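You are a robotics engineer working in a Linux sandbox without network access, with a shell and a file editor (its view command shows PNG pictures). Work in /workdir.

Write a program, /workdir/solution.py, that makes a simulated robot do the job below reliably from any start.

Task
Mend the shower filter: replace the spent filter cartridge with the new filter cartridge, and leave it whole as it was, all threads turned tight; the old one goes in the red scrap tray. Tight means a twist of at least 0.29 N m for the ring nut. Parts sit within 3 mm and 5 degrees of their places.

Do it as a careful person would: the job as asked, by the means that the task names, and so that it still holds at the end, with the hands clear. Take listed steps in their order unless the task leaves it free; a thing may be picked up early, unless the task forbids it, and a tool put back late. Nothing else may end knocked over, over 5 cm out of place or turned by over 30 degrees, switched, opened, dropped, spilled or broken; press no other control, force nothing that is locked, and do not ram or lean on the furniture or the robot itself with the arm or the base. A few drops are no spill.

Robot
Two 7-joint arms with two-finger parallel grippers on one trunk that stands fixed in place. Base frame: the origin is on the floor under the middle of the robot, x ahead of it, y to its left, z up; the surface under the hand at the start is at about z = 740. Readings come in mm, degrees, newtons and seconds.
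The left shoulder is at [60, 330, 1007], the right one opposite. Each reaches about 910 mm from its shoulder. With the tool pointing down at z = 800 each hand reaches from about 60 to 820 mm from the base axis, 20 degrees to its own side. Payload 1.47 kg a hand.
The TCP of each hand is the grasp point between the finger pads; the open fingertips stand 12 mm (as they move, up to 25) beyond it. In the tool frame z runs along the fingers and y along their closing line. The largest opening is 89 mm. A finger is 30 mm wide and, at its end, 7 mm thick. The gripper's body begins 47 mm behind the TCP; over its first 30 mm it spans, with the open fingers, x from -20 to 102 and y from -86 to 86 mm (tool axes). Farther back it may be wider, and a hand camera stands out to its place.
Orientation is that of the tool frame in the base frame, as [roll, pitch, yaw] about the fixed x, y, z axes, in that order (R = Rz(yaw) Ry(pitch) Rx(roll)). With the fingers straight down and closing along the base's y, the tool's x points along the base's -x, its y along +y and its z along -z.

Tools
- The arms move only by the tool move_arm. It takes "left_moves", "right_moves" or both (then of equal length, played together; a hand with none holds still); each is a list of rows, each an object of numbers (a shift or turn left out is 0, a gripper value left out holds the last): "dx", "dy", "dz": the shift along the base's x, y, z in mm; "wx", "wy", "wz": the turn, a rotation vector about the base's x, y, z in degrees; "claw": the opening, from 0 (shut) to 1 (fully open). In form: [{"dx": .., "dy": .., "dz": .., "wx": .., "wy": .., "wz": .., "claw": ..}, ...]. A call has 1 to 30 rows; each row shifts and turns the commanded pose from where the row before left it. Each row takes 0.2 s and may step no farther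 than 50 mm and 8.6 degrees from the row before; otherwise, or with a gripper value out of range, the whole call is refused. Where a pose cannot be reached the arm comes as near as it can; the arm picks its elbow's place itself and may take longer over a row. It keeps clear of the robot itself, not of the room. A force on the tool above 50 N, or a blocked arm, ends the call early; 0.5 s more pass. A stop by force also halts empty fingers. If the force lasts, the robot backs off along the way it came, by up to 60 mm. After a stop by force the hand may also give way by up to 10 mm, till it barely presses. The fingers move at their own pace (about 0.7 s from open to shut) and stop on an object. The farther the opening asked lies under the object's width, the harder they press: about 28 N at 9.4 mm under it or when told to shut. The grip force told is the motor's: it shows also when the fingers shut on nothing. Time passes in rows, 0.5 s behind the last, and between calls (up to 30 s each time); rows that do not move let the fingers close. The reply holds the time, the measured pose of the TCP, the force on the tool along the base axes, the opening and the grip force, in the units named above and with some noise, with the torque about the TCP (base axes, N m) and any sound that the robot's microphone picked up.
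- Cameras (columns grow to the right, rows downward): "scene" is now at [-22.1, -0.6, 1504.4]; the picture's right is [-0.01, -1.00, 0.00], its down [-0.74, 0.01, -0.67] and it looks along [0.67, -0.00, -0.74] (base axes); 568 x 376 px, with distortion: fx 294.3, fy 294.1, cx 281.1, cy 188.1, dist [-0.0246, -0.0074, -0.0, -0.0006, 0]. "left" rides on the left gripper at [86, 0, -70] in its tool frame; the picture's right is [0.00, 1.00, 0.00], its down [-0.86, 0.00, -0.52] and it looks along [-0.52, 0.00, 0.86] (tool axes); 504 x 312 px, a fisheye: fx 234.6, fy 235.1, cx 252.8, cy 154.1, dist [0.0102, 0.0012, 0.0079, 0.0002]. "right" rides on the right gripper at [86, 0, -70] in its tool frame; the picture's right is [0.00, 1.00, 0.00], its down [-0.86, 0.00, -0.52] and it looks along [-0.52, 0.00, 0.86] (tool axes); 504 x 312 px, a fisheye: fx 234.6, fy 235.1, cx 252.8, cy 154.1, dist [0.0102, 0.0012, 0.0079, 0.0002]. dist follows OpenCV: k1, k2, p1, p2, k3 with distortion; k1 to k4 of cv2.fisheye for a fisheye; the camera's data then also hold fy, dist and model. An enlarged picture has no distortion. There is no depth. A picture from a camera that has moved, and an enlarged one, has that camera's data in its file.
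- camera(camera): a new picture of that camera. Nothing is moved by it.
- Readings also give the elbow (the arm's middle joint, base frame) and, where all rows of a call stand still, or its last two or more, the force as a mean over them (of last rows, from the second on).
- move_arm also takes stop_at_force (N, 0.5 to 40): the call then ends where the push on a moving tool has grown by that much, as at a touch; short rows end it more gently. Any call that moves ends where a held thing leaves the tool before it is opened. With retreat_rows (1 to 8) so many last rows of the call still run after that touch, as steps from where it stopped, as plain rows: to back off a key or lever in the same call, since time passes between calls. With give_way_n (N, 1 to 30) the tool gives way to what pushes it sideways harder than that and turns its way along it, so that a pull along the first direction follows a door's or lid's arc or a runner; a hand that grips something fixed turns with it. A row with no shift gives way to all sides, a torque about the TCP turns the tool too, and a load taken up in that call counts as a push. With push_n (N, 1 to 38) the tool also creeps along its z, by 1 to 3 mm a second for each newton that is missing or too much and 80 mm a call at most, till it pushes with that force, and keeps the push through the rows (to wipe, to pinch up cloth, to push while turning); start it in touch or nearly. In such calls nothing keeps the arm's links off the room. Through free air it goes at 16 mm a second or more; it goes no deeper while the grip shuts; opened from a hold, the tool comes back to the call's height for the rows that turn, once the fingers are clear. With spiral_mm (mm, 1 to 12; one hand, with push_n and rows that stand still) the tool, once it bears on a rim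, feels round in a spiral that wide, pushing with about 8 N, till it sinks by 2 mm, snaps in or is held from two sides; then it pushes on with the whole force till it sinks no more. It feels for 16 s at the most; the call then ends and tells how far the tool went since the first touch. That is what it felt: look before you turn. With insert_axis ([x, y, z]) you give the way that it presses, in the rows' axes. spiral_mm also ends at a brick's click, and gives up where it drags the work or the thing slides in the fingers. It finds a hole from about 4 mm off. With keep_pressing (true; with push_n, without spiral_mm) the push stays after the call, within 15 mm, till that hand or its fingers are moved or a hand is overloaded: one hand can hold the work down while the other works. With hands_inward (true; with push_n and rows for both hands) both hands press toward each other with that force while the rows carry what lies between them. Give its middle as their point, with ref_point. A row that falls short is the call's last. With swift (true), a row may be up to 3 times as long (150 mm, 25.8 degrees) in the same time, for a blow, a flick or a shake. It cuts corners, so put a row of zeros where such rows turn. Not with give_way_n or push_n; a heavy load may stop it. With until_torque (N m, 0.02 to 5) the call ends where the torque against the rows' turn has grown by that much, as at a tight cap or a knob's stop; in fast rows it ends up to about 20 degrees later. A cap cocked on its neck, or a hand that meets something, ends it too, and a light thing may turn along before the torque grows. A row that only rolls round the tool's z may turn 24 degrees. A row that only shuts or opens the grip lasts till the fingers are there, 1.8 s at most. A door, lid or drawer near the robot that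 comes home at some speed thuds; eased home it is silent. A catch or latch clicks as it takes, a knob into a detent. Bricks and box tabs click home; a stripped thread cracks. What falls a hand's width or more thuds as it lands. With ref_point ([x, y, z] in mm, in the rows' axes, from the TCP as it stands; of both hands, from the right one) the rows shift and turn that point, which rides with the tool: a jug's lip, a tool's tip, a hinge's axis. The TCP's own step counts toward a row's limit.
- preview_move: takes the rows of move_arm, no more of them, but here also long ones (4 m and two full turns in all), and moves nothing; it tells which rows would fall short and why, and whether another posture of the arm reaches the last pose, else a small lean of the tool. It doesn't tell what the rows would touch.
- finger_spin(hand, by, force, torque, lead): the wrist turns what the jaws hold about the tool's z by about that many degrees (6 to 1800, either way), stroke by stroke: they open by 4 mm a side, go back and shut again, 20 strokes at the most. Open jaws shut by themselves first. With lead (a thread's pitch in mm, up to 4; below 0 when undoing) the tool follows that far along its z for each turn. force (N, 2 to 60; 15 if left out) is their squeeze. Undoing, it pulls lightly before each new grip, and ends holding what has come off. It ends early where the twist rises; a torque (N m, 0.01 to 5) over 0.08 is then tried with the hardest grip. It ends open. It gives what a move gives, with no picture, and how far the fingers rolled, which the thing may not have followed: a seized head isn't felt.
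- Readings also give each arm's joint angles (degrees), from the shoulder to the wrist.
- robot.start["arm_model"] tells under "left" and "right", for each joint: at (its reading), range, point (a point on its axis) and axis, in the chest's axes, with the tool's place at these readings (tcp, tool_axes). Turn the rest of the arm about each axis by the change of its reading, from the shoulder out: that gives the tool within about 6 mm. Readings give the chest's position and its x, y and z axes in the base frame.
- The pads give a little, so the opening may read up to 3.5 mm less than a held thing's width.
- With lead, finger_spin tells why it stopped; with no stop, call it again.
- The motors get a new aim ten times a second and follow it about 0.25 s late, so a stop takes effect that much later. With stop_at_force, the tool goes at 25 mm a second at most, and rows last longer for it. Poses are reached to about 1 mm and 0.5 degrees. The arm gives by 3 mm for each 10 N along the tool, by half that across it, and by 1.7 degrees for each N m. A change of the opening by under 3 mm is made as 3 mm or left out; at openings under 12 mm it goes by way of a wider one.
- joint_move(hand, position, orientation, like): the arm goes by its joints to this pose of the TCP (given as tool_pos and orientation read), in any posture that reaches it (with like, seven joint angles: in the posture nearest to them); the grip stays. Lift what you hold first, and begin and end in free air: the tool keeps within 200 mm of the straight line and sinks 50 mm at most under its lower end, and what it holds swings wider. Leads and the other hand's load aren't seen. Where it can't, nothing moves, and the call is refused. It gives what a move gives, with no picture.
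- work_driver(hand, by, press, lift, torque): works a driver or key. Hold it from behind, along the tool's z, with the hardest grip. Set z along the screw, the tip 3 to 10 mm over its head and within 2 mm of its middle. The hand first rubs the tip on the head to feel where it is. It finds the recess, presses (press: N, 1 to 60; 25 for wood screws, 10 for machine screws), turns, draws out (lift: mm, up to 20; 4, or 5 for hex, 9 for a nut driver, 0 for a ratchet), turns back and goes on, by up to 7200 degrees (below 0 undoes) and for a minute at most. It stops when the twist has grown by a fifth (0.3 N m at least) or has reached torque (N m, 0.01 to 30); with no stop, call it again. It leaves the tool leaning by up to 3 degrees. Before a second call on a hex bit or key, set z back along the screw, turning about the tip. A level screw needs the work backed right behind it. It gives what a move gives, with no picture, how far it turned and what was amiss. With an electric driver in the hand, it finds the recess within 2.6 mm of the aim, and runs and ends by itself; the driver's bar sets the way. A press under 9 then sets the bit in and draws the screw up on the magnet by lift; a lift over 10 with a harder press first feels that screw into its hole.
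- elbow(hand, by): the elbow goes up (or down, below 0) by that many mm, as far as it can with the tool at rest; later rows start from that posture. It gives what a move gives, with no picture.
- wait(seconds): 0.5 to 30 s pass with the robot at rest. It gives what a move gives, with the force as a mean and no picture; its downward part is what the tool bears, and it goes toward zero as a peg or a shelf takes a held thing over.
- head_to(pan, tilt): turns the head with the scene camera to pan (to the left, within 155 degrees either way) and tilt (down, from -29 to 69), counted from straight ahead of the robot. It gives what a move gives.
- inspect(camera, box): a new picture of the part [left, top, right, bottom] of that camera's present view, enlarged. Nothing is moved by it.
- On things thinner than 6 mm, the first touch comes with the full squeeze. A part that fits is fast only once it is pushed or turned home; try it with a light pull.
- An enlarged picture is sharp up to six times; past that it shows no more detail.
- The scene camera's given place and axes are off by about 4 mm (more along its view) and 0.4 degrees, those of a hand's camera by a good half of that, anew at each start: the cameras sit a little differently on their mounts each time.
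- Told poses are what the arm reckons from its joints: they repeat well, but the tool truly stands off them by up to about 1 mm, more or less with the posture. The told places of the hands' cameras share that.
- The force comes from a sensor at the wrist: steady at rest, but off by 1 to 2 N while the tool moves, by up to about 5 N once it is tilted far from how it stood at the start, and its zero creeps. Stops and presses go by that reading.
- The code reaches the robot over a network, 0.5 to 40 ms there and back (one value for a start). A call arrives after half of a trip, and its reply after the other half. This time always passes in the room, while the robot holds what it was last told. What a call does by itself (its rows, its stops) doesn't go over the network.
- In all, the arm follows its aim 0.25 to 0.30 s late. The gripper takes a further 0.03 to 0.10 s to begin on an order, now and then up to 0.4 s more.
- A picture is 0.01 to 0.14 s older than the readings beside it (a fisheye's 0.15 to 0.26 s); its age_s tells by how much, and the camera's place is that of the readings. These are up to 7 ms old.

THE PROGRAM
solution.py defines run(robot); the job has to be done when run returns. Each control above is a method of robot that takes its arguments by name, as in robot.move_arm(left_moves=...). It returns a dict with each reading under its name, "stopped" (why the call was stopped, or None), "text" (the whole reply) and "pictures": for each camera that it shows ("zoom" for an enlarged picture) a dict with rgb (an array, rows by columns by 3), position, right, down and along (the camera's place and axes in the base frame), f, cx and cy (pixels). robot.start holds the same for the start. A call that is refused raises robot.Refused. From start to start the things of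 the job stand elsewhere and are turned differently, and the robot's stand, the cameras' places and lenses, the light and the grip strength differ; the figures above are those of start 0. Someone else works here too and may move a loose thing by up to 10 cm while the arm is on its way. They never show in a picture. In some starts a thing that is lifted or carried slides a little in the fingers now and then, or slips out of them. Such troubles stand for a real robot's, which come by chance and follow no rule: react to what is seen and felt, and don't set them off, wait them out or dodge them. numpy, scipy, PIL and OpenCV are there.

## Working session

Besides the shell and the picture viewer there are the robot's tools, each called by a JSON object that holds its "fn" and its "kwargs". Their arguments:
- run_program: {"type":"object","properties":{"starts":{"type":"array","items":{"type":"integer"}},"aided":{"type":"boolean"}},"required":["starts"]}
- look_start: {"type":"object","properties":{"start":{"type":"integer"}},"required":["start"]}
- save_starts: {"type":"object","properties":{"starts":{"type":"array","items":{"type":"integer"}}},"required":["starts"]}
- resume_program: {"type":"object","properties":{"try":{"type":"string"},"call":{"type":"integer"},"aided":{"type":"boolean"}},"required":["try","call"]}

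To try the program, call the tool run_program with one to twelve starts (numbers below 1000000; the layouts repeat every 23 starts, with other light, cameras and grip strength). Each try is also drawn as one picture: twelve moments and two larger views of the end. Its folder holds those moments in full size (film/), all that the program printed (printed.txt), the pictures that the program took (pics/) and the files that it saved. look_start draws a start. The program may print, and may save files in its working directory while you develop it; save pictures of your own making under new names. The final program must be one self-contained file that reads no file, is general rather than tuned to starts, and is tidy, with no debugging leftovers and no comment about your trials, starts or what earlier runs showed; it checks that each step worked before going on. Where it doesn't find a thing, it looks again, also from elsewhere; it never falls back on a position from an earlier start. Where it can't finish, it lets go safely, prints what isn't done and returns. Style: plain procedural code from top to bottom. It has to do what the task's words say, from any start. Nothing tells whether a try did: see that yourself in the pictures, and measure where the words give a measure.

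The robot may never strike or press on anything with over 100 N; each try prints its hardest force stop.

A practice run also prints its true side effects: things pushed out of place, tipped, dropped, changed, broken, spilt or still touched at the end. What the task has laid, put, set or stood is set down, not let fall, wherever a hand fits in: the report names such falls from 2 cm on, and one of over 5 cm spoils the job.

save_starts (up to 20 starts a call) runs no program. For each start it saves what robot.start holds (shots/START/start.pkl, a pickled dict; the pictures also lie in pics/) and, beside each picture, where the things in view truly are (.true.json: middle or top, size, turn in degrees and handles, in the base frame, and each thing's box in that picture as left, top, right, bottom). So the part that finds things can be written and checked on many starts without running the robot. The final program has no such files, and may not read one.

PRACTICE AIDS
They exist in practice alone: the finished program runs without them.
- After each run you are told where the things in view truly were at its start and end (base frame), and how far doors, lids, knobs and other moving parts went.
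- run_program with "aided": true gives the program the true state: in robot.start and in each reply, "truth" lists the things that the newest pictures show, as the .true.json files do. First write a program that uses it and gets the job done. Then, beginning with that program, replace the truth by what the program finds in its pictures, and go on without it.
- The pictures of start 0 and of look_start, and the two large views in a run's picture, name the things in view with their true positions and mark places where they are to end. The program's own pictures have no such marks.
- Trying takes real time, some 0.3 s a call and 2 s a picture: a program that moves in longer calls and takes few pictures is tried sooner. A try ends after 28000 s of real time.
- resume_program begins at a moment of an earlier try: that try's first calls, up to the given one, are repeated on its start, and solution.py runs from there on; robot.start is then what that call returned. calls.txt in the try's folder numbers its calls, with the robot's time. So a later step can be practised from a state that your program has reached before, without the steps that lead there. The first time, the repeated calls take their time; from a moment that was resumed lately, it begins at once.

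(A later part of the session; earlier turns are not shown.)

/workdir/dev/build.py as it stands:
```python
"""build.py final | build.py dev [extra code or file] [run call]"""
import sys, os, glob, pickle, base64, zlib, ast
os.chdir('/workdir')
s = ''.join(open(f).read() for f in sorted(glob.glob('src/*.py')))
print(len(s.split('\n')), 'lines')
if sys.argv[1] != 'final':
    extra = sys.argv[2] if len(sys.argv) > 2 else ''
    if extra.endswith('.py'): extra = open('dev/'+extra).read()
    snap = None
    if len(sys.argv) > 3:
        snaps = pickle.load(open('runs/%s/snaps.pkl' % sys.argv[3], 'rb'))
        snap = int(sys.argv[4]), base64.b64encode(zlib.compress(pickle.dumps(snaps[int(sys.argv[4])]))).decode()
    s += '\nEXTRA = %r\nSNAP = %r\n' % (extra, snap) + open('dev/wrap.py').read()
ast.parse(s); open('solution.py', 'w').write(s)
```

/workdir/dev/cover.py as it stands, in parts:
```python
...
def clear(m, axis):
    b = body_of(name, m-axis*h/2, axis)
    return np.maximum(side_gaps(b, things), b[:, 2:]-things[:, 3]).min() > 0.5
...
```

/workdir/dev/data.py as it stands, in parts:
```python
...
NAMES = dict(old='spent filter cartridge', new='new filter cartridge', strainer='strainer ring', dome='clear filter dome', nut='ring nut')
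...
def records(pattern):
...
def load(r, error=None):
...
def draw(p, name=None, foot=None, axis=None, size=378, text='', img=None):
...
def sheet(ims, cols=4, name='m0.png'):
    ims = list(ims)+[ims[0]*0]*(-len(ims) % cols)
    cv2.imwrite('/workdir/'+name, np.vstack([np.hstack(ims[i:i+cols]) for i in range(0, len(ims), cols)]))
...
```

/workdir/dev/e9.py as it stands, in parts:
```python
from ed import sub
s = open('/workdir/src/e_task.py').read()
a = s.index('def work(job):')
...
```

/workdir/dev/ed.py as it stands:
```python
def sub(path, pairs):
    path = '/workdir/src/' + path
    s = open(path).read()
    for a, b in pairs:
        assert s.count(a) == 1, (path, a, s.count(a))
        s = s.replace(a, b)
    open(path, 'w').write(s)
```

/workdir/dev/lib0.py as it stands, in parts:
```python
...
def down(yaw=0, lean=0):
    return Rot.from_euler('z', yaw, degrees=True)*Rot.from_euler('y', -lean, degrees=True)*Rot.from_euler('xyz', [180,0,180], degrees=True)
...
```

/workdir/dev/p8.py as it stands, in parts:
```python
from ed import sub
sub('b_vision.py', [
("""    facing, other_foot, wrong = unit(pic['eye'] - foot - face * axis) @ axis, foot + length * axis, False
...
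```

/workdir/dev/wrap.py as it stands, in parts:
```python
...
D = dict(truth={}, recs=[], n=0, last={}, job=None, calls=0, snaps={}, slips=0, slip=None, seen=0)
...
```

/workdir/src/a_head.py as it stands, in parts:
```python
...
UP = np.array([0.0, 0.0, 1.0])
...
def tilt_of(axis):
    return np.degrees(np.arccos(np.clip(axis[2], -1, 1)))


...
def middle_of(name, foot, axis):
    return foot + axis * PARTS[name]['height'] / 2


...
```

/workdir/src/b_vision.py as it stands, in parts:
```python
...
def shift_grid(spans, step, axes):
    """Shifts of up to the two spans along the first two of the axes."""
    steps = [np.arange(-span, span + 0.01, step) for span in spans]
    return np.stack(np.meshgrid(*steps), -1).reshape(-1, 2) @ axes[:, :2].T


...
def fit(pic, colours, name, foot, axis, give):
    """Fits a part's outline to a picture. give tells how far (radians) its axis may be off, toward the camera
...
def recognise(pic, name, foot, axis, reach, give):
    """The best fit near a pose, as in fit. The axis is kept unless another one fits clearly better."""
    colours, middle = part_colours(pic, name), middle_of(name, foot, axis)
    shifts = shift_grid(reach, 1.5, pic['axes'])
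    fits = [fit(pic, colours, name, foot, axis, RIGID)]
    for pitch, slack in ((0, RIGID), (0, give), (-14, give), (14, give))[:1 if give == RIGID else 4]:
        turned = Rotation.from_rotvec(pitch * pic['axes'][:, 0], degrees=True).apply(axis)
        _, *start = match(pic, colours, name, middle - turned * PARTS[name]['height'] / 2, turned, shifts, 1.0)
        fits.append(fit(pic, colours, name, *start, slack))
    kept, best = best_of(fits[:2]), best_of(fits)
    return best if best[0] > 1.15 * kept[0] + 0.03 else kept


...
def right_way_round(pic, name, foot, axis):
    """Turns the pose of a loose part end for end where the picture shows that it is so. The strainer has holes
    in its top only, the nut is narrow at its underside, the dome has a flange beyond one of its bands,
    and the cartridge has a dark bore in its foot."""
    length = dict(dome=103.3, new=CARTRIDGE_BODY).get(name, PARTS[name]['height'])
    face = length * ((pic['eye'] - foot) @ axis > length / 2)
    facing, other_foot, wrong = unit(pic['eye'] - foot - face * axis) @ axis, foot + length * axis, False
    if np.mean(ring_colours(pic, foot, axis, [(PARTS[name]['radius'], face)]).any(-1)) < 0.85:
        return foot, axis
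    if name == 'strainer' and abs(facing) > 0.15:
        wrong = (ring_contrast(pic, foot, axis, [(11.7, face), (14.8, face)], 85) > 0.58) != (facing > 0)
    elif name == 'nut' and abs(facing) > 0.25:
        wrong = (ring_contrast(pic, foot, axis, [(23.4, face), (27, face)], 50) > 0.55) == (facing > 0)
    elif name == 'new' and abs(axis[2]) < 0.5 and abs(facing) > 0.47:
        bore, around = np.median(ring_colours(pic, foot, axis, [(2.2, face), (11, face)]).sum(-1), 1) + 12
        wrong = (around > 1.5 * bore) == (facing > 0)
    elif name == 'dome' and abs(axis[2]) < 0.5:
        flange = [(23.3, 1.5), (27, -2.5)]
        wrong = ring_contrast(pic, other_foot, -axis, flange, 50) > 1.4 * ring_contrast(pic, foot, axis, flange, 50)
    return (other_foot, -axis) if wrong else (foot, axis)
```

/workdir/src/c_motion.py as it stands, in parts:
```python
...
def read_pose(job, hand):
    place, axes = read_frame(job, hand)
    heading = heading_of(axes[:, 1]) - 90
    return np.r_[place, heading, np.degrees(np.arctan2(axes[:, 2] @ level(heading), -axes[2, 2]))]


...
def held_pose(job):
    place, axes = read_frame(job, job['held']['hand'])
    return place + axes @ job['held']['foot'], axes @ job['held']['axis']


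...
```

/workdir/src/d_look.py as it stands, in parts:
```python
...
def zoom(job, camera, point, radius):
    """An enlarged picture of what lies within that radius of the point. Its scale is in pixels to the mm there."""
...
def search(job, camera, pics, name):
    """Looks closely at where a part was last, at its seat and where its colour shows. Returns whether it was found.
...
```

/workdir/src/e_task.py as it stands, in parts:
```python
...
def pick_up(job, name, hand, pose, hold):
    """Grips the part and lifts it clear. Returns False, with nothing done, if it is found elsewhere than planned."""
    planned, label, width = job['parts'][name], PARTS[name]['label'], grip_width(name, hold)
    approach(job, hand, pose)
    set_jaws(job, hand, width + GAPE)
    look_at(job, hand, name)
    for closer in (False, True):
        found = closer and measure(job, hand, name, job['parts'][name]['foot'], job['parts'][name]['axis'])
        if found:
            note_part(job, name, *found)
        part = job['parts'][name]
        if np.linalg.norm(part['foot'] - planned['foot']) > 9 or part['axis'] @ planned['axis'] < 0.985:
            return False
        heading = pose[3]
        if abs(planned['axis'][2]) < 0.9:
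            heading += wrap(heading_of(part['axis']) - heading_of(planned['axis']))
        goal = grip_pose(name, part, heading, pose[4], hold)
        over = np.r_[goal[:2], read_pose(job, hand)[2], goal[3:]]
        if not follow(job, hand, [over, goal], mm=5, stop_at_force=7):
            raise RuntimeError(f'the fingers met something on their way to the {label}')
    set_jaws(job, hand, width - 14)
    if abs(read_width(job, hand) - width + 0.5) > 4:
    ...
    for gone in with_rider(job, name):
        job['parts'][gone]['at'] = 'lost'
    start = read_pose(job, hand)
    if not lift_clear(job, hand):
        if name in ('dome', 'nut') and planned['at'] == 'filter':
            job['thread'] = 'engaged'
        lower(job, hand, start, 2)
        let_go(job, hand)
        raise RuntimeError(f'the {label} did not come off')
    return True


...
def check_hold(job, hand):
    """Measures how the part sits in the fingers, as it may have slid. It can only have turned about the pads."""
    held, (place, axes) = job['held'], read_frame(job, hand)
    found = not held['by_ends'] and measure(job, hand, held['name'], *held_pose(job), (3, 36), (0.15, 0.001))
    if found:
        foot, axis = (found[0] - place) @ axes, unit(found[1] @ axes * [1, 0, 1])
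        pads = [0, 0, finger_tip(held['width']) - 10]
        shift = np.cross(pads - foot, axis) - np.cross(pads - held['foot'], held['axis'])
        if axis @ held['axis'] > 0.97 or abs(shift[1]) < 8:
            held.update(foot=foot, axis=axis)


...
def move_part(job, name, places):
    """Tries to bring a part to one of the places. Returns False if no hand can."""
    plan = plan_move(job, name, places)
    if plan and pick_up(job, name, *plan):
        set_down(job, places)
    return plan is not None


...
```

```bash
cd /workdir && sed -n '/#109 r strainer/,$p' runs/052_start60/log.txt | cut -c1-200 | head -44; cd dev; cat > e62.py <<'EOF'
from data import *
ims = []
for r in records('052_start60'):
    if r['n'] in (92, 93, 94, 95, 114, 115, 116, 117) and r.get('name'):
        p = load(r); out = r['out'] or (r['foot'], r['axis'])
        ims.append(draw(p, r['name'], *out, text='#%d' % (r['n'])))
sheet(ims)
EOF
python3 e62.py
```

```text
   #109 r strainer seen 0.94 [ 707.  -150.   853.2] tilt 0.3 moved [ 0.2 -0.8  0.3] | true [708.0, -150.0, 862.0] tilt 0 err [-0.9  0.  -1.8]
   #110 s ident dome at [ 533. -101.  786.] seen 0.77 [ 533.1 -102.8  737.6] tilt 0 head 89 | true [534.0, -101.0, 786.0] tilt 0 err [-0.9 -1.8 -1.9]
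   #111 s ident nut at [ 531. -100.  760.] seen 0.46 [ 532.8 -103.5  737.6] tilt 0 head -110 | true [534.0, -102.0, 749.0] tilt 0 err [-1.2 -1.5 -2.4]
   tray [745.5 111.  741.6] [748.0, 112.0, 744.0] {'old': 'tray', 'new': 'filter', 'strainer': 'filter', 'dome': 'table', 'nut': 'table'}
pick_up t=966 dome right [528.6 -94.4 805.1 -57.2  35. ] twist 84 hold 54
   #112 r dome seen 0.84 [ 533.1 -101.2  739.9] tilt 0.4 moved [-0.  -0.1 -0. ] | true [534.0, -101.0, 786.0] tilt 0 err [-1.1  0.   0.4]
   #113 r dome seen 0.72 [ 533.5 -102.1  739. ] tilt 0.4 moved [ 0.3 -0.9 -0.9] | true [534.0, -101.0, 786.0] tilt 0 err [-0.8 -0.9 -0.5]
   #114 r dome seen 0.65 [ 533.5 -101.4  767.8] tilt 0.3 moved [ 0.5  0.3 -0. ] | true [535.0, -101.0, 815.0] tilt 0 err [-1.5 -0.1 -0.7]
   #115 r dome seen 0.58 [ 708.  -151.   909.7] tilt 0.2 moved [ 0.2 -0.2 -0.1] | true [708.0, -151.0, 958.0] tilt 1 err [-0.  -0.2 -1.8]
lower t=993 [ 702.2 -143.4  848.5  -57.5   35. ] twist 74 now [ 702.9 -143.8  973.9  -57.8   35.2] held [30.4  0.7 58. ] True
   #116 r dome seen 0.74 [ 704.3 -144.9  909.9] tilt 6.8 moved [-3.5  5.1  0.3] | true [708.0, -150.0, 959.0] tilt 5 err [-0.8  0.4 -2.9]
   #117 r dome seen 0.74 [ 707.1 -150.3  909. ] tilt 0.2 moved [ 0.4  0.2 -0.1] | true [708.0, -151.0, 958.0] tilt 2 err [-0.8  0.7 -2.5]
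lower t=1022 [ 701.3 -142.3  847.6  -57.5   41.8] twist 74 now [ 701.3 -142.4  973.   -57.5   42. ] held [35.4  0.9 54.3] True
   #118 r dome seen 0.75 [ 707.4 -150.7  909.1] tilt 0.4 moved [-0.2  0.   0.2] | true [708.0, -150.0, 958.0] tilt 2 err [-0.8 -0.4 -2.4]
lower t=1040 [ 703.  -142.3  847.5  -57.5   41.8] twist 74 now [ 703.5 -142.5  973.1  -57.2   41.7] held [35.4  0.7 54.1] True
   #119 r dome seen 0.77 [ 709.7 -150.6  908.9] tilt 0.2 moved [ 0.3 -0.2 -0.2] | true [710.0, -151.0, 958.0] tilt 2 err [-0.4  0.5 -2.6]
lower t=1057 [ 699.7 -142.2  847.7  -57.5   41.8] twist 74 now [ 699.7 -141.8  972.5  -57.6   41.6] held [35.3  0.9 54.4] True
let_go t=1072 [ 700.2 -142.2  847.9  -57.7   41.9]
   #120 r dome seen 0.80 [ 705.5 -149.   784. ] tilt 0.3 moved [-0.6  1.4  0.1] | true [707.0, -149.0, 832.0] tilt 0 err [-1.4  0.2 -1.5]
== stock call 632 t=1075 free
   #123 s ident old at [736. 100. 754.] seen 0.72 [759.5 127.9 753.6] tilt 89 head -130 | true [736.0, 101.0, 760.0] tilt 90 err [ 0.4 -0.7 -5.8]
   #124 s ident strainer at [ 707. -150.  760.] seen 0.03 [ 687.3 -120.8  737.6] tilt 0 head 31 | true [708.0, -149.0, 862.0] tilt 0 err [ -20.7   28.2 -117.4]
   #125 s ident strainer at [ 707. -150.  860.] seen 0.92 [ 707.  -149.4  852.6] tilt 0 head 132 | true [708.0, -149.0, 862.0] tilt 0 err [-1.  -0.4 -2.4]
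   #126 r strainer seen 0.87 [ 707.1 -149.5  853.2] tilt 0.3 moved [0.1 0.5 0. ] | true [708.0, -149.0, 862.0] tilt 0 err [-0.9 -0.5 -1.8]
   #127 s ident nut at [ 706. -150.  760.] seen 0.48 [ 715.2 -152.1  773.6] tilt 0 head 139 | true [708.0, -150.0, 793.0] tilt 0 err [  7.2  -2.1 -10.4]
   #128 s ident nut at [ 707. -150.  783.] seen 0.48 [ 715.1 -152.1  773.6] tilt 0 head 147 | true [708.0, -150.0, 793.0] tilt 0 err [  7.1  -2.1 -10.4]
   #129 s ident nut at [ 717. -153.  760.] seen 0.47 [ 715.1 -152.   773.6] tilt 0 head 150 | true [708.0, -150.0, 793.0] tilt 0 err [  7.1  -2.  -10.4]
   #130 s ident nut at [ 744. -189.  760.] seen 0.47 [ 715.4 -152.   773.6] tilt 0 head 176 | true [708.0, -150.0, 793.0] tilt 0 err [  7.4  -2.  -10.4]
   #131 s ident nut at [ 753. -126.  760.] seen 0.45 [ 714.9 -152.   773.6] tilt 0 head -177 | true [708.0, -150.0, 793.0] tilt 0 err [  6.9  -2.  -10.4]
   #132 s ident nut at [ 711. -108.  760.] seen 0.45 [ 715.4 -152.   773.6] tilt 0 head 165 | true [708.0, -150.0, 793.0] tilt 0 err [  7.4  -2.  -10.4]
   #133 s ident nut at [ 699. -195.  760.] seen 0.49 [ 715.2 -152.   773.6] tilt 0 head -173 | true [708.0, -150.0, 793.0] tilt 0 err [  7.2  -2.  -10.4]
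   #134 r nut seen 0.52 [ 706.5 -149.7  782.2] tilt 0.0 moved [-8.7  2.4  8.5] | true [708.0, -150.0, 793.0] tilt 0 err [-1.5  0.3 -1.8]
   tray [745.5 111.  741.6] [748.0, 112.0, 744.0] {'old': 'tray', 'new': 'filter', 'strainer': 'filter', 'dome': 'filter', 'nut': 'filter'}
screw_on t=1108 right -72 -7
      t=1532 right [700.0, -149.1, 802.5] F [-3.2, -3.7, 0.7] ['stopped in row 6 (right hand): the torque grew by the amount asked; the commanded pose is now the measured one']
nip_up t=1534 [ 706.5 -149.7  773.6]
   twist 0.46 at -40.1
   twist 0.45 at -7.6
   twist 0.65 at -10.5
   twist 0.71 at -13.6
   twist 0.93 at -16.8
   twist 1.01 at -19.3
   twist 1.03 at -22.4
   twist 0.95 at -25.6
```

View /workdir/m0.png

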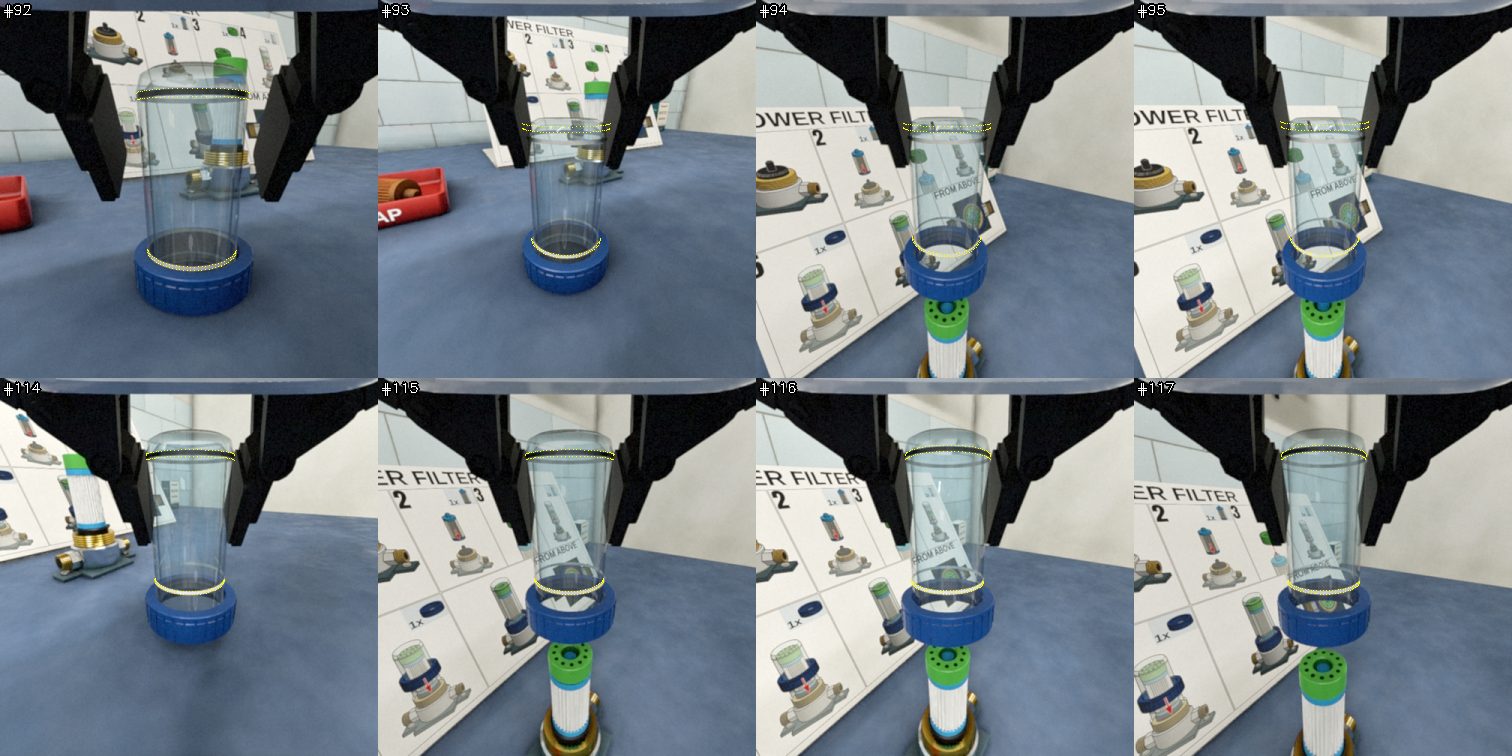

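```bash
cd /workdir/dev && cp -r ../src src_bak3 && cat > p9.py <<'EOF'
from ed import sub
sub('b_vision.py', [
("around > 1.5 * bore", "around > 1.3 * bore"),
('''    """Shifts of up to the two spans along the first two of the axes."""
    steps = [np.arange(-span, span + 0.01, step) for span in spans]
    return np.stack(np.meshgrid(*steps), -1).reshape(-1, 2) @ axes[:, :2].T
''', '''    """Shifts of up to the spans along as many of the axes."""
    steps = [np.arange(-span, span + 0.01, step) for span in spans]
    return np.stack(np.meshgrid(*steps), -1).reshape(-1, len(spans)) @ axes[:, :len(spans)].T
'''),
('''    """The best fit near a pose, as in fit. The axis is kept unless another one fits clearly better."""
''', '''    """The best fit, as in fit, within reach of a pose: across the picture, along it and, if given, straight down.
    The axis is kept unless another one fits clearly better."""
'''),
("shift_grid(reach, 1.5, pic['axes'])", "shift_grid(reach, 1.5, np.column_stack([pic['axes'][:, :2], UP]))"),
])
EOF
PYTHONPATH=. python3 p9.py
cat > e63.py <<'EOF'
from data import *
from multiprocessing import Pool
cv2.setNumThreads(1)
def one(r):
    p = load(r); name = r['name']; t = r['truth'][NAMES[name]]; out = []
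    for reach in ((3, 36), (3, 0, 36), (3, 3, 36)):
        t0 = time.time(); seen, foot, axis = recognise(p, name, r['foot'], r['axis'], reach, (.15, .001))
        e = middle_of(name, foot, axis) - t['centre']
        out.append((seen, np.hypot(*e[:2]), e[2], tilt_of(axis) - t['tilt'], time.time()-t0))
    e = middle_of(name, r['foot'], r['axis']) - t['centre']
    return r['run'], r['n'], name, np.hypot(*e[:2]), e[2], tilt_of(r['axis']) - t['tilt'], np.array(out)
rs = [r for r in records('0[345]*') if r['held'] and r.get('name') and r['truth'].get(NAMES[r['name']])]
def off(r):
    t = r['truth'][NAMES[r['name']]]
    return np.linalg.norm(middle_of(r['name'], r['foot'], r['axis']) - t['centre']) > 4.5 or abs(tilt_of(r['axis']) - t['tilt']) > 4
big = [r for r in rs if off(r)]; small = [r for r in rs if not off(r)][::6]
print(len(rs), len(big), len(small))
with Pool(2) as P: res = P.map(one, big + small)
pickle.dump(res, open('e63.pkl', 'wb'))
for x in res[:len(big)]:
    o = x[6]
    if np.ptp(o[:, 1]) > 1 or o[:, 1].max() > 3: print(x[0], '#%d' % x[1], x[2], 'prior %.0f %.0f %.0f' % x[3:6], ' | '.join('%.2f xy %.1f z %.0f t %.0f' % tuple(v[:4]) for v in o))
for part, name in ((res[:len(big)], 'big'), (res[len(big):], 'small')):
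    o = np.array([x[6] for x in part]); print(name, 'mean', abs(o).mean(0).round(2).tolist(), 'max xy', o[:, :, 1].max(0))
EOF
OMP_NUM_THREADS=1 OPENBLAS_NUM_THREADS=1 python3 e63.py
```

```text
572 35 90
050_start46 #22 dome prior 0 24 0 0.35 xy 8.2 z 7 t 0 | 0.53 xy 3.5 z 3 t 0 | 0.53 xy 3.5 z 3 t 0
050_start49 #58 old prior 5 -0 -0 0.33 xy 1.7 z -2 t -0 | 0.27 xy 4.7 z 8 t -0 | 0.27 xy 6.1 z 11 t -0
050_start51 #61 new prior 11 2 -34 0.12 xy 3.0 z 6 t -34 | 0.19 xy 16.8 z 41 t 4 | 0.12 xy 3.0 z 6 t -34
050_start51 #62 new prior 11 2 -34 0.17 xy 14.5 z -4 t -34 | 0.17 xy 14.5 z -4 t -34 | 0.17 xy 14.6 z -4 t -34
050_start55 #49 old prior 10 29 -15 0.13 xy 5.8 z -0 t -4 | 0.11 xy 5.4 z -1 t -15 | 0.11 xy 5.4 z -1 t -15
052_start58 #65 new prior 9 3 1 0.94 xy 8.9 z 3 t 1 | 0.94 xy 8.9 z 3 t 1 | 0.94 xy 8.9 z 3 t 1
052_start60 #60 old prior 13 -2 1 0.63 xy 12.6 z -2 t 1 | 0.63 xy 12.6 z -2 t 1 | 0.63 xy 12.6 z -2 t 1
052_start60 #61 old prior 13 -0 -5 0.47 xy 11.9 z -4 t -5 | 0.47 xy 11.9 z -4 t -5 | 0.47 xy 11.9 z -4 t -5
052_start60 #93 dome prior 3 25 -1 0.40 xy 8.3 z 4 t -1 | 0.52 xy 4.2 z 1 t -1 | 0.50 xy 2.0 z -2 t -1
052_start60 #94 dome prior 8 4 -1 0.25 xy 7.8 z 5 t -1 | 0.25 xy 7.8 z 5 t -1 | 0.25 xy 7.8 z 5 t -1
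052_start60 #95 dome prior 7 4 -1 0.30 xy 8.5 z 5 t -1 | 0.30 xy 8.5 z 5 t -1 | 0.30 xy 8.5 z 5 t -1
052_start60 #96 dome prior 9 5 -2 0.31 xy 8.8 z 5 t -2 | 0.31 xy 8.8 z 5 t -2 | 0.31 xy 8.8 z 5 t -2
052_start60 #97 dome prior 8 4 -2 0.33 xy 8.2 z 4 t -2 | 0.33 xy 8.2 z 4 t -2 | 0.33 xy 8.2 z 4 t -2
052_start60 #98 dome prior 8 4 -3 0.35 xy 7.9 z 4 t -3 | 0.35 xy 7.9 z 4 t -3 | 0.35 xy 7.9 z 4 t -3
052_start60 #99 dome prior 6 4 -6 0.36 xy 7.4 z 3 t -6 | 0.45 xy 0.5 z -3 t 5 | 0.50 xy 0.3 z -3 t 4
052_start60 #100 dome prior 8 4 -7 0.35 xy 10.9 z 7 t -7 | 0.35 xy 10.9 z 7 t -7 | 0.35 xy 10.9 z 7 t -7
052_start60 #101 dome prior 8 7 -12 0.44 xy 5.1 z 2 t -3 | 0.54 xy 0.5 z -2 t -1 | 0.47 xy 3.3 z 0 t -0
052_start60 #102 dome prior 6 3 -4 0.53 xy 6.1 z 3 t -4 | 0.53 xy 6.1 z 3 t -4 | 0.53 xy 6.1 z 3 t -4
052_start63 #78 new prior 11 -4 -9 0.40 xy 11.3 z -4 t -9 | 0.40 xy 11.3 z -4 t -9 | 0.40 xy 11.3 z -4 t -9
052_start63 #79 new prior 11 -4 -9 0.40 xy 10.7 z -3 t -9 | 0.40 xy 10.7 z -3 t -9 | 0.40 xy 10.7 z -3 t -9
052_start63 #80 new prior 10 -3 -9 0.39 xy 10.8 z -4 t -9 | 0.39 xy 10.8 z -4 t -9 | 0.39 xy 10.8 z -4 t -9
big mean [[0.52, 5.68, 3.6, 25.36, 0.07], [0.54, 5.57, 4.58, 24.72, 0.07], [0.54, 5.23, 3.63, 25.52, 0.12]] max xy [14.48 16.79 14.58]
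small mean [[0.63, 1.0, 0.73, 0.61, 0.07], [0.63, 0.89, 0.86, 0.56, 0.07], [0.63, 0.95, 0.86, 0.47, 0.11]] max xy [11.18  2.11  5.76]
```

```bash
cd /workdir && awk '$1+0>=596 && $1+0<=632' runs/052_start60/calls.txt | cut -c1-170 | head -40
```

```text
596 992.8 s move_arm
597 999.4 s move_arm
598 1006.3 s move_arm
599 1007.7 s move_arm
600 1009.3 s move_arm
601 1012.7 s move_arm
602 1017.7 s move_arm
603 1018.9 s move_arm
604 1018.9 s inspect
605 1020.4 s move_arm
606 1020.4 s inspect
607 1021.4 s move_arm
608 1022.4 s move_arm
609 1027.8 s move_arm
610 1029.2 s move_arm
611 1030.9 s move_arm
612 1034.3 s move_arm
613 1036.2 s move_arm
614 1037.4 s move_arm
615 1037.5 s inspect
616 1038.7 s move_arm
617 1039.8 s move_arm
618 1045.1 s move_arm
619 1046.5 s move_arm
620 1048.2 s move_arm
621 1051.6 s move_arm
622 1053.5 s move_arm
623 1054.7 s move_arm
624 1054.7 s inspect
625 1055.8 s move_arm
626 1056.8 s move_arm
627 1063.3 s move_arm
628 1069.8 s move_arm
629 1072.0 s move_arm
630 1073.2 s move_arm
631 1074.9 s move_arm
632 1075.0 s inspect
```

```bash
cd /workdir/dev && cat > p10.py <<'EOF'
from ed import sub
sub('e_task.py', [("(3, 36), (0.15, 0.001))", "(3, 0, 36), (0.15, 0.001))")])
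EOF
PYTHONPATH=. python3 p10.py; cd ..; python3 - <<'EOF'
import glob,re,collections
c = collections.Counter()
for d in sorted(glob.glob('runs/0[345]*/log.txt')):
    if d < 'runs/036': continue
    for s in open(d).read().split('== stock'):
        n = len(re.findall(r'^lower', s, re.M))
        if n and 'pick_up' in s:
            name = re.search(r'pick_up t=\d+ (\w+)', s).group(1)
            c[name, n] += 1
            if n > 1: print(d, name, n)
print(sorted(c.items()))
EOF
```

```text
runs/036_start13/log.txt dome 3
runs/037_start7/log.txt dome 2
runs/039_start25/log.txt new 2
runs/039_start26/log.txt dome 2
runs/039_start31/log.txt dome 2
runs/050_start46/log.txt dome 2
runs/050_start48/log.txt dome 3
runs/052_start57/log.txt dome 2
runs/052_start58/log.txt new 4
runs/052_start60/log.txt dome 8
runs/052_start60/log.txt dome 4
runs/052_start62/log.txt dome 5
runs/052_start62/log.txt dome 3
runs/052_start63/log.txt new 3
[(('dome', 1), 96), (('dome', 2), 5), (('dome', 3), 3), (('dome', 4), 1), (('dome', 5), 1), (('dome', 8), 1), (('new', 1), 65), (('new', 2), 1), (('new', 3), 1), (('new', 4), 1), (('old', 1), 52), (('strainer', 1), 173)]
```

```bash
cd /workdir && python3 - <<'EOF'
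import glob,re
for d in ['052_start62','050_start48','039_start26','052_start57']:
    for s in open(f'runs/{d}/log.txt').read().split('== stock'):
        n = len(re.findall(r'^lower', s, re.M))
        if n > 1:
            print(d, s.split('\n')[0])
            print('\n'.join(l[:150] for l in s.split('\n') if l.startswith(('lower','let_go','pick_up','Setb')) or ' dome seen' in l or ' F ' in l))
EOF
```

```text
052_start62  call 398 t=641 free
pick_up t=647 dome right [516.5 107.2 774.2 323.2  38. ] twist 81 hold 68
   #89 r dome seen 0.91 [577.8  60.7 768.7] tilt 95.0 moved [ 0.3 -0.9 -0.7] | true [540.0, 89.0, 765.0] tilt 95 err [ 0.7 -0.6 -0.3]
   #90 r dome seen 0.91 [577.8  60.7 769.4] tilt 95.0 moved [0. 0. 0.] | true [540.0, 89.0, 765.0] tilt 95 err [ 0.7 -0.6  0.4]
   #91 r dome seen 0.91 [577.6  60.8 787.7] tilt 95.0 moved [0. 0. 0.] | true [540.0, 89.0, 783.0] tilt 95 err [ 0.6 -0.3  0.7]
   #92 r dome seen 0.91 [ 530.4 -120.5  770.1] tilt 0.3 moved [0. 0. 0.] | true [530.0, -120.0, 817.0] tilt 0 err [ 0.2 -0.4 -0.4]
lower t=678 [ 537.3 -128.4  815.6  -48.9  -56.9] twist 72 now [ 537.5 -128.8  845.6  -49.   -56.6] held [-57.3   0.   50.7] True
   #93 r dome seen 0.91 [ 530.2 -119.6  770.1] tilt 0.2 moved [0. 0. 0.] | true [530.0, -120.0, 817.0] tilt 0 err [ 0.2  0.2 -0.4]
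lower t=692 [ 537.3 -128.4  815.6  -48.9  -56.9] twist 72 now [ 537.4 -128.3  845.7  -49.1  -56.5] held [-57.3   0.   50.7] True
   #94 r dome seen 0.91 [ 530.1 -119.9  769.7] tilt 0.2 moved [0. 0. 0.] | true [530.0, -120.0, 817.0] tilt 0 err [ 0.   0.  -0.8]
lower t=705 [ 537.3 -128.4  815.6  -48.9  -56.9] twist 72 now [ 537.2 -128.4  845.1  -48.6  -56.9] held [-57.3   0.   50.7] True
   #95 r dome seen 0.91 [ 529.2 -120.8  770.3] tilt 0.4 moved [0. 0. 0.] | true [529.0, -121.0, 817.0] tilt 0 err [ 0.5  0.3 -0.2]
lower t=718 [ 538.8 -128.4  815.6  -48.9  -56.9] twist 72 now [ 538.7 -128.4  845.7  -48.9  -56.8] held [-57.3   0.   50.7] True
   #96 r dome seen 0.91 [ 530.7 -119.7  769.6] tilt 0.2 moved [0. 0. 0.] | true [531.0, -120.0, 817.0] tilt 0 err [-0.1  0.2 -0.9]
lower t=731 [ 535.8 -128.4  815.6  -48.9  -56.9] twist 72 now [ 535.4 -127.5  845.   -48.6  -56.6] held [-57.3   0.   50.7] True
let_go t=736 [ 535.8 -127.9  814.9  -49.1  -57.1]
   #97 r dome seen 0.91 [ 528.3 -119.3  740. ] tilt 0.2 moved [0. 0. 0.] | true [528.0, -119.0, 786.0] tilt 0 err [ 0.5 -0.4  0.5]
052_start62  call 461 t=738 free
pick_up t=757 dome left [ 520.8 -120.7  805.1    9.2   35. ] twist 54 hold 54
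   #106 l dome seen 0.93 [ 528.4 -119.6  739.6] tilt 0.2 moved [ 0.1 -0.3 -0.4] | true [528.0, -119.0, 786.0] tilt 0 err [ 0.5 -0.7  0.1]
   #107 l dome seen 0.79 [ 528.1 -119.4  739.9] tilt 0.2 moved [-0.3  0.2 -0.1] | true [528.0, -119.0, 786.0] tilt 0 err [ 0.3 -0.6  0.4]
   #108 l dome seen 0.72 [ 528.3 -120.2  769.9] tilt 0.6 moved [ 0.5 -0.3 -0.4] | true [528.0, -120.0, 817.0] tilt 1 err [ 0.7  0.1 -0.6]
   #109 l dome seen 0.78 [657.8  -0.3 911.2] tilt 0.4 moved [-0.4 -0.3  0.4] | true [657.0, 0.0, 957.0] tilt 0 err [ 0.6 -0.5  0.7]
lower t=785 [651.2   0.2 851.1   4.1  35.2] twist 33 now [651.1   0.4 975.9   4.1  35.4] held [31.7 -0.6 57.4] True
   #110 l dome seen 0.79 [658.4   0.5 910.2] tilt 0.3 moved [ 0.1  0.1 -0.4] | true [658.0, 1.0, 957.0] tilt 0 err [ 0.6 -0.5 -0.3]
lower t=812 [651.2   0.1 851.5   4.1  35.2] twist 33 now [650.9   0.5 975.6   3.9  35.4] held [31.9 -0.5 57.8] True
   #111 l dome seen 0.78 [658.4   0.6 911.1] tilt 0.2 moved [0.2 0.3 0.3] | true [658.0, 1.0, 958.0] tilt 0 err [ 0.5 -0.3 -0.4]
lower t=840 [651.   -0.2 851.2   4.1  35.2] twist 33 now [651.2   0.6 975.8   4.2  35.1] held [31.5 -0.2 57.7] True
let_go t=855 [651.7  -0.6 852.5   3.9  35.4]
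   #112 l dome seen 0.85 [658.2   0.1 786.3] tilt 0.2 moved [-1.3  0.3 -0.9] | true [658.0, 0.0, 832.0] tilt 0 err [0.  0.  0.8]
050_start48  call 516 t=811 free
pick_up t=817 dome left [542.1  18.3 804.6  10.6  35. ] twist 44 hold 54
   #110 l dome seen 0.90 [549.4  19.5 739.4] tilt 0.0 moved [-0.3 -0.2 -0. ] | true [551.0, 20.0, 786.0] tilt 0 err [-1.6 -0.4 -0.1]
   #111 l dome seen 0.73 [550.3  19.8 739.9] tilt 0.0 moved [0.9 0.2 0.5] | true [551.0, 20.0, 786.0] tilt 0 err [-0.7 -0.2  0.4]
   #112 l dome seen 0.78 [550.6  19.3 768.5] tilt 0.4 moved [-0.1 -0.4 -0.2] | true [551.0, 20.0, 816.0] tilt 0 err [-0.8 -0.7 -1. ]
   #113 l dome seen 0.50 [707.1  99.1 897.7] tilt 0.2 moved [-0.1  0.1 -0.6] | true [708.0, 100.0, 946.0] tilt 0 err [-0.8 -1.1 -1.8]
lower t=845 [700.9  95.5 850.6  33.4  34.9] twist 54 now [700.7  95.  963.7  33.5  34.9] held [31.2 -0.3 58.6] True
   #114 l dome seen 0.70 [707.9 100.7 896.7] tilt 0.3 moved [ 0.6 -0.1 -1.6] | true [708.0, 101.0, 944.0] tilt 0 err [-0.1 -0.6 -0.8]
lower t=871 [700.3  95.6 852.3  33.4  34.9] twist 54 now [700.3  96.  963.5  33.3  34.7] held [31.8 -0.7 60.2] True
   #115 l dome seen 0.58 [707.6 100.9 897.5] tilt 0.3 moved [ 0.3  0.6 -0.3] | true [708.0, 101.0, 945.0] tilt 1 err [-0.2 -0.3 -1. ]
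lower t=897 [700.   95.  852.5  33.4  34.9] twist 54 now [699.7  94.6 965.2  33.8  34.7] held [31.5 -0.3 60.8] True
let_go t=910 [700.3  94.6 853.2  33.3  34.6]
   #116 l dome seen 0.85 [707.7  98.6 784.6] tilt 0.3 moved [-0.  -0.4 -0.7] | true [708.0, 100.0, 832.0] tilt 0 err [-0.2 -1.2 -0.9]
039_start26  call 362 t=621 free
pick_up t=626 dome right [522.7  21.3 805.5  -6.3  35. ] twist 44 hold 54
   #76 r dome seen 0.90 [530.7  20.2 740.3] tilt 0.3 moved [-0.  -0.3 -0. ] | true [531.0, 20.0, 786.0] tilt 0 err [-0.6  0.2  0.8]
   #77 r dome seen 0.70 [530.9  20.4 740.2] tilt 0.3 moved [ 0.3  0.1 -0.2] | true [531.0, 20.0, 786.0] tilt 0 err [-0.3  0.3  0.7]
   #78 r dome seen 0.77 [531.3  20.  769.9] tilt 0.6 moved [-0.4  0.7 -0.3] | true [531.0, 20.0, 816.0] tilt 1 err [-0.   0.3  0.4]
   #79 r dome seen 0.67 [658.2 -99.7 899.2] tilt 0.3 moved [ 0.5 -0.3  0.2] | true [658.0, -100.0, 946.0] tilt 0 err [ 0.   0.2 -0.3]
lower t=654 [650.6 -97.3 851.3 -22.   34.6] twist 43 now [650.4 -97.3 964.  -21.6  34.3] held [30.4  0.6 58.2] True
   #80 r dome seen 0.72 [653.4 -97.8 902.9] tilt 7.3 moved [-4.2  2.   3.6] | true [659.0, -100.0, 949.0] tilt 6 err [-0.1 -0.1  0. ]
lower t=682 [647.7 -96.3 846.8 -22.   41.8] twist 44 now [648.7 -96.  960.2 -21.9  41.4] held [32.2  0.8 52.6] True
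let_go t=698 [648.2 -95.6 847.2 -22.   42.4]
   #81 r dome seen 0.74 [658.2 -98.9 786.7] tilt 0.6 moved [-1.3  0.1  0. ] | true [658.0, -99.0, 832.0] tilt 0 err [-0.3  0.   1.2]
052_start57  call 382 t=645 free
pick_up t=650 dome left [536.2 156.7 805.3  23.6  35. ] twist 44 hold 54
   #89 l dome seen 0.89 [542.4 158.9 740.4] tilt 0.0 moved [-0.9 -0.9  0.2] | true [542.0, 160.0, 786.0] tilt 0 err [ 0.4 -1.1  0.9]
   #90 l dome seen 0.64 [542.4 159.3 740.1] tilt 0.0 moved [ 0.   0.3 -0.3] | true [542.0, 160.0, 786.0] tilt 0 err [ 0.4 -0.7  0.6]
   #91 l dome seen 0.63 [544.1 158.6 770.9] tilt 0.3 moved [ 0.8 -0.7  0.1] | true [543.0, 159.0, 817.0] tilt 0 err [ 1.3 -0.6  0.4]
   #92 l dome seen 0.56 [658.1 100.  911.3] tilt 0.2 moved [-0.4  0.1  0.2] | true [657.0, 101.0, 958.0] tilt 0 err [ 1.1 -1.1 -0.2]
lower t=677 [651.5  96.1 850.7  32.   35. ] twist 54 now [652.1  95.9 976.6  31.9  34.9] held [30.5 -0.7 57.4] True
   #93 l dome seen 0.59 [657.1  98.8 913.7] tilt 0.3 moved [-1.4 -0.5  2. ] | true [656.0, 99.0, 960.0] tilt 0 err [ 0.9 -0.2  0.2]
lower t=706 [652.9  96.6 848.7  32.   35. ] twist 53 now [652.6  96.2 975.8  31.9  35.2] held [30.5 -0.4 55. ] True
let_go t=721 [652.8  96.1 849.   31.9  35.2]
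   #94 l dome seen 0.85 [658.2  98.6 786.7] tilt 0.3 moved [-0.6 -0.5  0.3] | true [659.0, 100.0, 832.0] tilt 0 err [-1.  -1.3  1.2]
```

```bash
cd /workdir && cat > dev/x_low.py <<'EOF'
_f = follow
def follow(job, hand, poses, **k):
    out = _f(job, hand, poses, **k)
    if k.get('mm') == 2:
        print('      low', k, out, read_pose(job, hand), job['reply'][hand+'_wrist_force'], job['reply'][hand+'_ft_torque'])
        if job['held']['name'] == 'dome':
            zoom(job, hand, held_pose(job)[0], 50); zoom(job, 'scene', held_pose(job)[0], 50)
            print('      ', D['n'], [(n, D['last'][NAMES[n]]['centre'], D['last'][NAMES[n]]['tilt']) for n in ('dome', 'nut') if NAMES[n] in D['last']])
    return out
def screw_on(*a): raise SystemExit
EOF
python3 dev/build.py dev x_low.py 052_start62 398
```

```text
1344 lines
```

{"fn": "resume_program", "kwargs": {"try": "052_start62", "call": 398, "aided": true}}

```text
start 62: the program ran to its end; ended at 797 s after 106 calls; force stops 0; side effects: none; picture: runs/055_start62/film.png
truly, at the start (base frame, mm): new filter cartridge middle [625.0, -160.0, 776.0], turned 124.0 degrees; strainer ring middle [658.0, 0.0, 862.0], turned -90.0 degrees; clear filter dome middle [658.0, 0.0, 832.0], turned -90.0 degrees; ring nut middle [658.0, 0.0, 785.0], turned -90.0 degrees; spent filter cartridge middle [658.0, 0.0, 829.0], turned -90.0 degrees; scrap top [698.0, 260.0, 744.0], turned -90.0 degrees
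truly, at the end (base frame, mm): new filter cartridge middle [657.0, 0.0, 829.0], turned 147.0 degrees; strainer ring middle [657.0, 0.0, 862.0], turned -62.0 degrees; clear filter dome middle [659.0, 0.0, 832.0], turned -66.0 degrees; ring nut middle [658.0, 0.0, 793.0], turned 1.0 degrees; spent filter cartridge middle [700.0, 264.0, 780.0], turned -67.0 degrees; scrap top [698.0, 260.0, 744.0], turned -90.0 degrees; shower filter leaflet middle [901.0, 101.0, 873.0], turned -95.0 degrees; red scrap tray middle [698.0, 260.0, 752.0], turned -90.0 degrees
EXC SystemExit()
END t=797 cpu=14 made slips=0
```

```bash
cd /workdir && grep -v ident runs/055_start62/log.txt | cut -c1-170
```

```text
== stock call 398 t=641 free
   tray [700.5 264.  743.9] [698.0, 260.0, 744.0] {'old': 'tray', 'new': 'filter', 'strainer': 'filter', 'dome': 'table', 'nut': 'table'}
pick_up t=646 dome right [515.5 107.9 773.1 323.2  45. ] twist 81 hold 68
   #6 r dome seen 0.88 [577.8  60.8 768.9] tilt 95.0 moved [ 0.3 -0.9 -0.6] | true [540.0, 89.0, 765.0] tilt 95 err [ 0.6 -0.5 -0.2]
   #7 r dome seen 0.88 [577.8  60.8 769.4] tilt 95.0 moved [0. 0. 0.] | true [540.0, 89.0, 765.0] tilt 95 err [ 0.6 -0.5  0.4]
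   #8 r dome seen 0.88 [577.3  60.2 787.9] tilt 94.8 moved [0. 0. 0.] | true [540.0, 89.0, 783.0] tilt 95 err [ 0.4 -0.9  1.1]
   #9 r dome seen 0.88 [470.7 -58.9 769.2] tilt 0.1 moved [0. 0. 0.] | true [470.0, -59.0, 817.0] tilt 0 err [ 0.7  0.2 -1.3]
lower t=678 [478.9 -65.  816.8 -29.6 -49.8] twist 62 now [478.7 -64.9 847.2 -29.8 -49.7] held [-52.1  -0.   57.4] True
      low {'mm': 2, 'stop_at_force': 3.5} False [479.3 -65.3 825.8 -29.3 -49.7] [-0.1, 0.1, -0.5] [0.0, 0.1, 0.03]
       11 [('dome', [470.0, -60.0, 796.0], 0), ('nut', [469.0, -59.0, 749.0], 0)]
      low {'mm': 2, 'stop_at_force': 6} False [479.3 -65.2 825.7 -29.3 -49.7] [0.0, -0.1, -0.2] [-0.03, 0.08, 0.04]
       13 [('dome', [470.0, -60.0, 796.0], 0), ('nut', [469.0, -59.0, 749.0], 0)]
      low {'mm': 2, 'stop_at_force': 9} False [479.4 -64.8 825.3 -29.3 -49.6] [0.1, 0.2, -0.8] [-0.01, 0.08, 0.05]
       15 [('dome', [470.0, -59.0, 796.0], 0), ('nut', [469.0, -59.0, 749.0], 0)]
   #16 r dome seen 0.88 [470.  -59.4 769.7] tilt 0.2 moved [0. 0. 0.] | true [469.0, -59.0, 817.0] tilt 0 err [ 1.  -0.3 -0.8]
lower t=691 [478.9 -65.  816.8 -29.6 -49.8] twist 62 now [478.9 -64.8 846.6 -29.8 -50.3] held [-52.1  -0.   57.4] True
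      low {'mm': 2, 'stop_at_force': 3.5} False [479.3 -64.9 818.8 -29.5 -49.9] [-0.1, -0.1, -0.1] [0.0, 0.05, 0.0]
       18 [('dome', [470.0, -60.0, 789.0], 0), ('nut', [469.0, -59.0, 749.0], 0)]
let_go t=695 [479.3 -64.9 818.8 -29.5 -49.9]
   #19 r dome seen 0.88 [470.2 -59.9 741.9] tilt 0.2 moved [0. 0. 0.] | true [470.0, -60.0, 786.0] tilt 0 err [0.3 0.1 2.4]
== stock call 442 t=698 free
   #25 l strainer seen 0.93 [658.4  -1.  855.3] tilt 0.1 moved [0.4 0.5 0.1] | true [658.0, -1.0, 862.0] tilt 0 err [ 0.4 -0.   0.3]
   tray [700.5 264.  743.9] [698.0, 260.0, 744.0] {'old': 'tray', 'new': 'filter', 'strainer': 'filter', 'dome': 'table', 'nut': 'table'}
pick_up t=717 dome left [462.6 -59.8 807.1  -0.6  35. ] twist 44 hold 54
   #28 l dome seen 0.93 [470.  -60.1 739.7] tilt 0.2 moved [-0.2 -0.1 -2.2] | true [470.0, -60.0, 786.0] tilt 0 err [ 0.1 -0.   0.2]
   #29 l dome seen 0.78 [470.3 -59.9 739.7] tilt 0.2 moved [ 0.4  0.1 -0.3] | true [470.0, -60.0, 786.0] tilt 0 err [0.5 0.1 0.2]
   #30 l dome seen 0.77 [469.7 -61.  770.1] tilt 0.4 moved [-0.  -0.6  0.3] | true [469.0, -60.0, 817.0] tilt 0 err [ 0.9 -0.8 -0.4]
   #31 l dome seen 0.78 [658.8   0.1 911.5] tilt 0.2 moved [-0.3  0.  -0.2] | true [658.0, 0.0, 958.0] tilt 0 err [0.6 0.  0. ]
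lower t=744 [650.9  -1.3 851.   14.1  35.4] twist 43 now [650.9  -1.7 976.7  14.   35.6] held [31.4 -0.5 57.5] True
      low {'mm': 2, 'stop_at_force': 3.5} False [650.8  -1.6 858.4  14.1  35.4] [1.1, 0.9, -2.1] [-0.07, 0.23, -0.01]
       33 [('dome', [656.0, 0.0, 839.0], 3), ('nut', [658.0, 0.0, 793.0], 0)]
      low {'mm': 2, 'stop_at_force': 6} False [650.7  -1.6 853.   14.   35.6] [1.0, 0.9, 0.5] [-0.05, 0.2, 0.0]
       35 [('dome', [656.0, 0.0, 834.0], 3), ('nut', [658.0, 0.0, 793.0], 0)]
let_go t=759 [650.7  -1.6 853.   14.   35.6]
   #36 l dome seen 0.78 [658.7   0.3 786.1] tilt 0.2 moved [ 0.2  0.4 -1.8] | true [659.0, 0.0, 832.0] tilt 0 err [-0.5  0.2  0.6]
== stock call 481 t=762 free
   #42 l strainer seen 0.88 [657.2  -0.1 855.4] tilt 0.1 moved [-1.2  1.   0.1] | true [657.0, 0.0, 862.0] tilt 0 err [ 0.2 -0.1  0.4]
   #50 l nut seen 0.48 [657.8  -0.6 784.7] tilt 0.0 moved [-7.5 -1.3  8.8] | true [658.0, 0.0, 793.0] tilt 0 err [-0.2 -0.6  0.7]
   tray [700.5 264.  743.9] [698.0, 260.0, 744.0] {'old': 'tray', 'new': 'filter', 'strainer': 'filter', 'dome': 'filter', 'nut': 'filter'}
Traceback (most recent call last):
  File "solution.py", line 1455, in run
    work(job); report(job)
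    ~~~~^^^^^
  File "solution.py", line 1445, in work
    return _work(job)
  File "solution.py", line 1318, in work
    if next_step(job):
       ~~~~~~~~~^^^^^
  File "solution.py", line 1298, in next_step
    work_nut(job, screw_on)
    ~~~~~~~~^^^^^^^^^^^^^^^
  File "solution.py", line 1257, in work_nut
    action(job, *plan)
    ~~~~~~^^^^^^^^^^^^
  File "<string>", line 10, in screw_on
SystemExit
```

```bash
cd /workdir/dev && cat > p11.py <<'EOF'
from ed import sub
sub('e_task.py', [
('''    """Grips the part and lifts it clear. Returns False, with nothing done, if it is found elsewhere than planned."""''',
 '''    """Grips the part and lifts it clear. It is measured from above and again once it is between the fingers."""'''),
("""< 0.985:
            return False
""", """< 0.985:
            raise RuntimeError(f'the {label} does not rest as it seemed to')
"""),
("""        raise RuntimeError(f'the {label} did not come off')
    return True
""", """        raise RuntimeError(f'the {label} did not come off')
"""),
("""    if plan and pick_up(job, name, *plan):
        set_down""", """    if plan:
        pick_up(job, name, *plan)
        set_down"""),
])
EOF
PYTHONPATH=. python3 p11.py; cd ..; awk 'length>120 {print FILENAME": "FNR}' src/*.py; python3 dev/build.py dev "SLIP.update(p=0.4, most=2, seed=21)"
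```

```text
1344 lines
```

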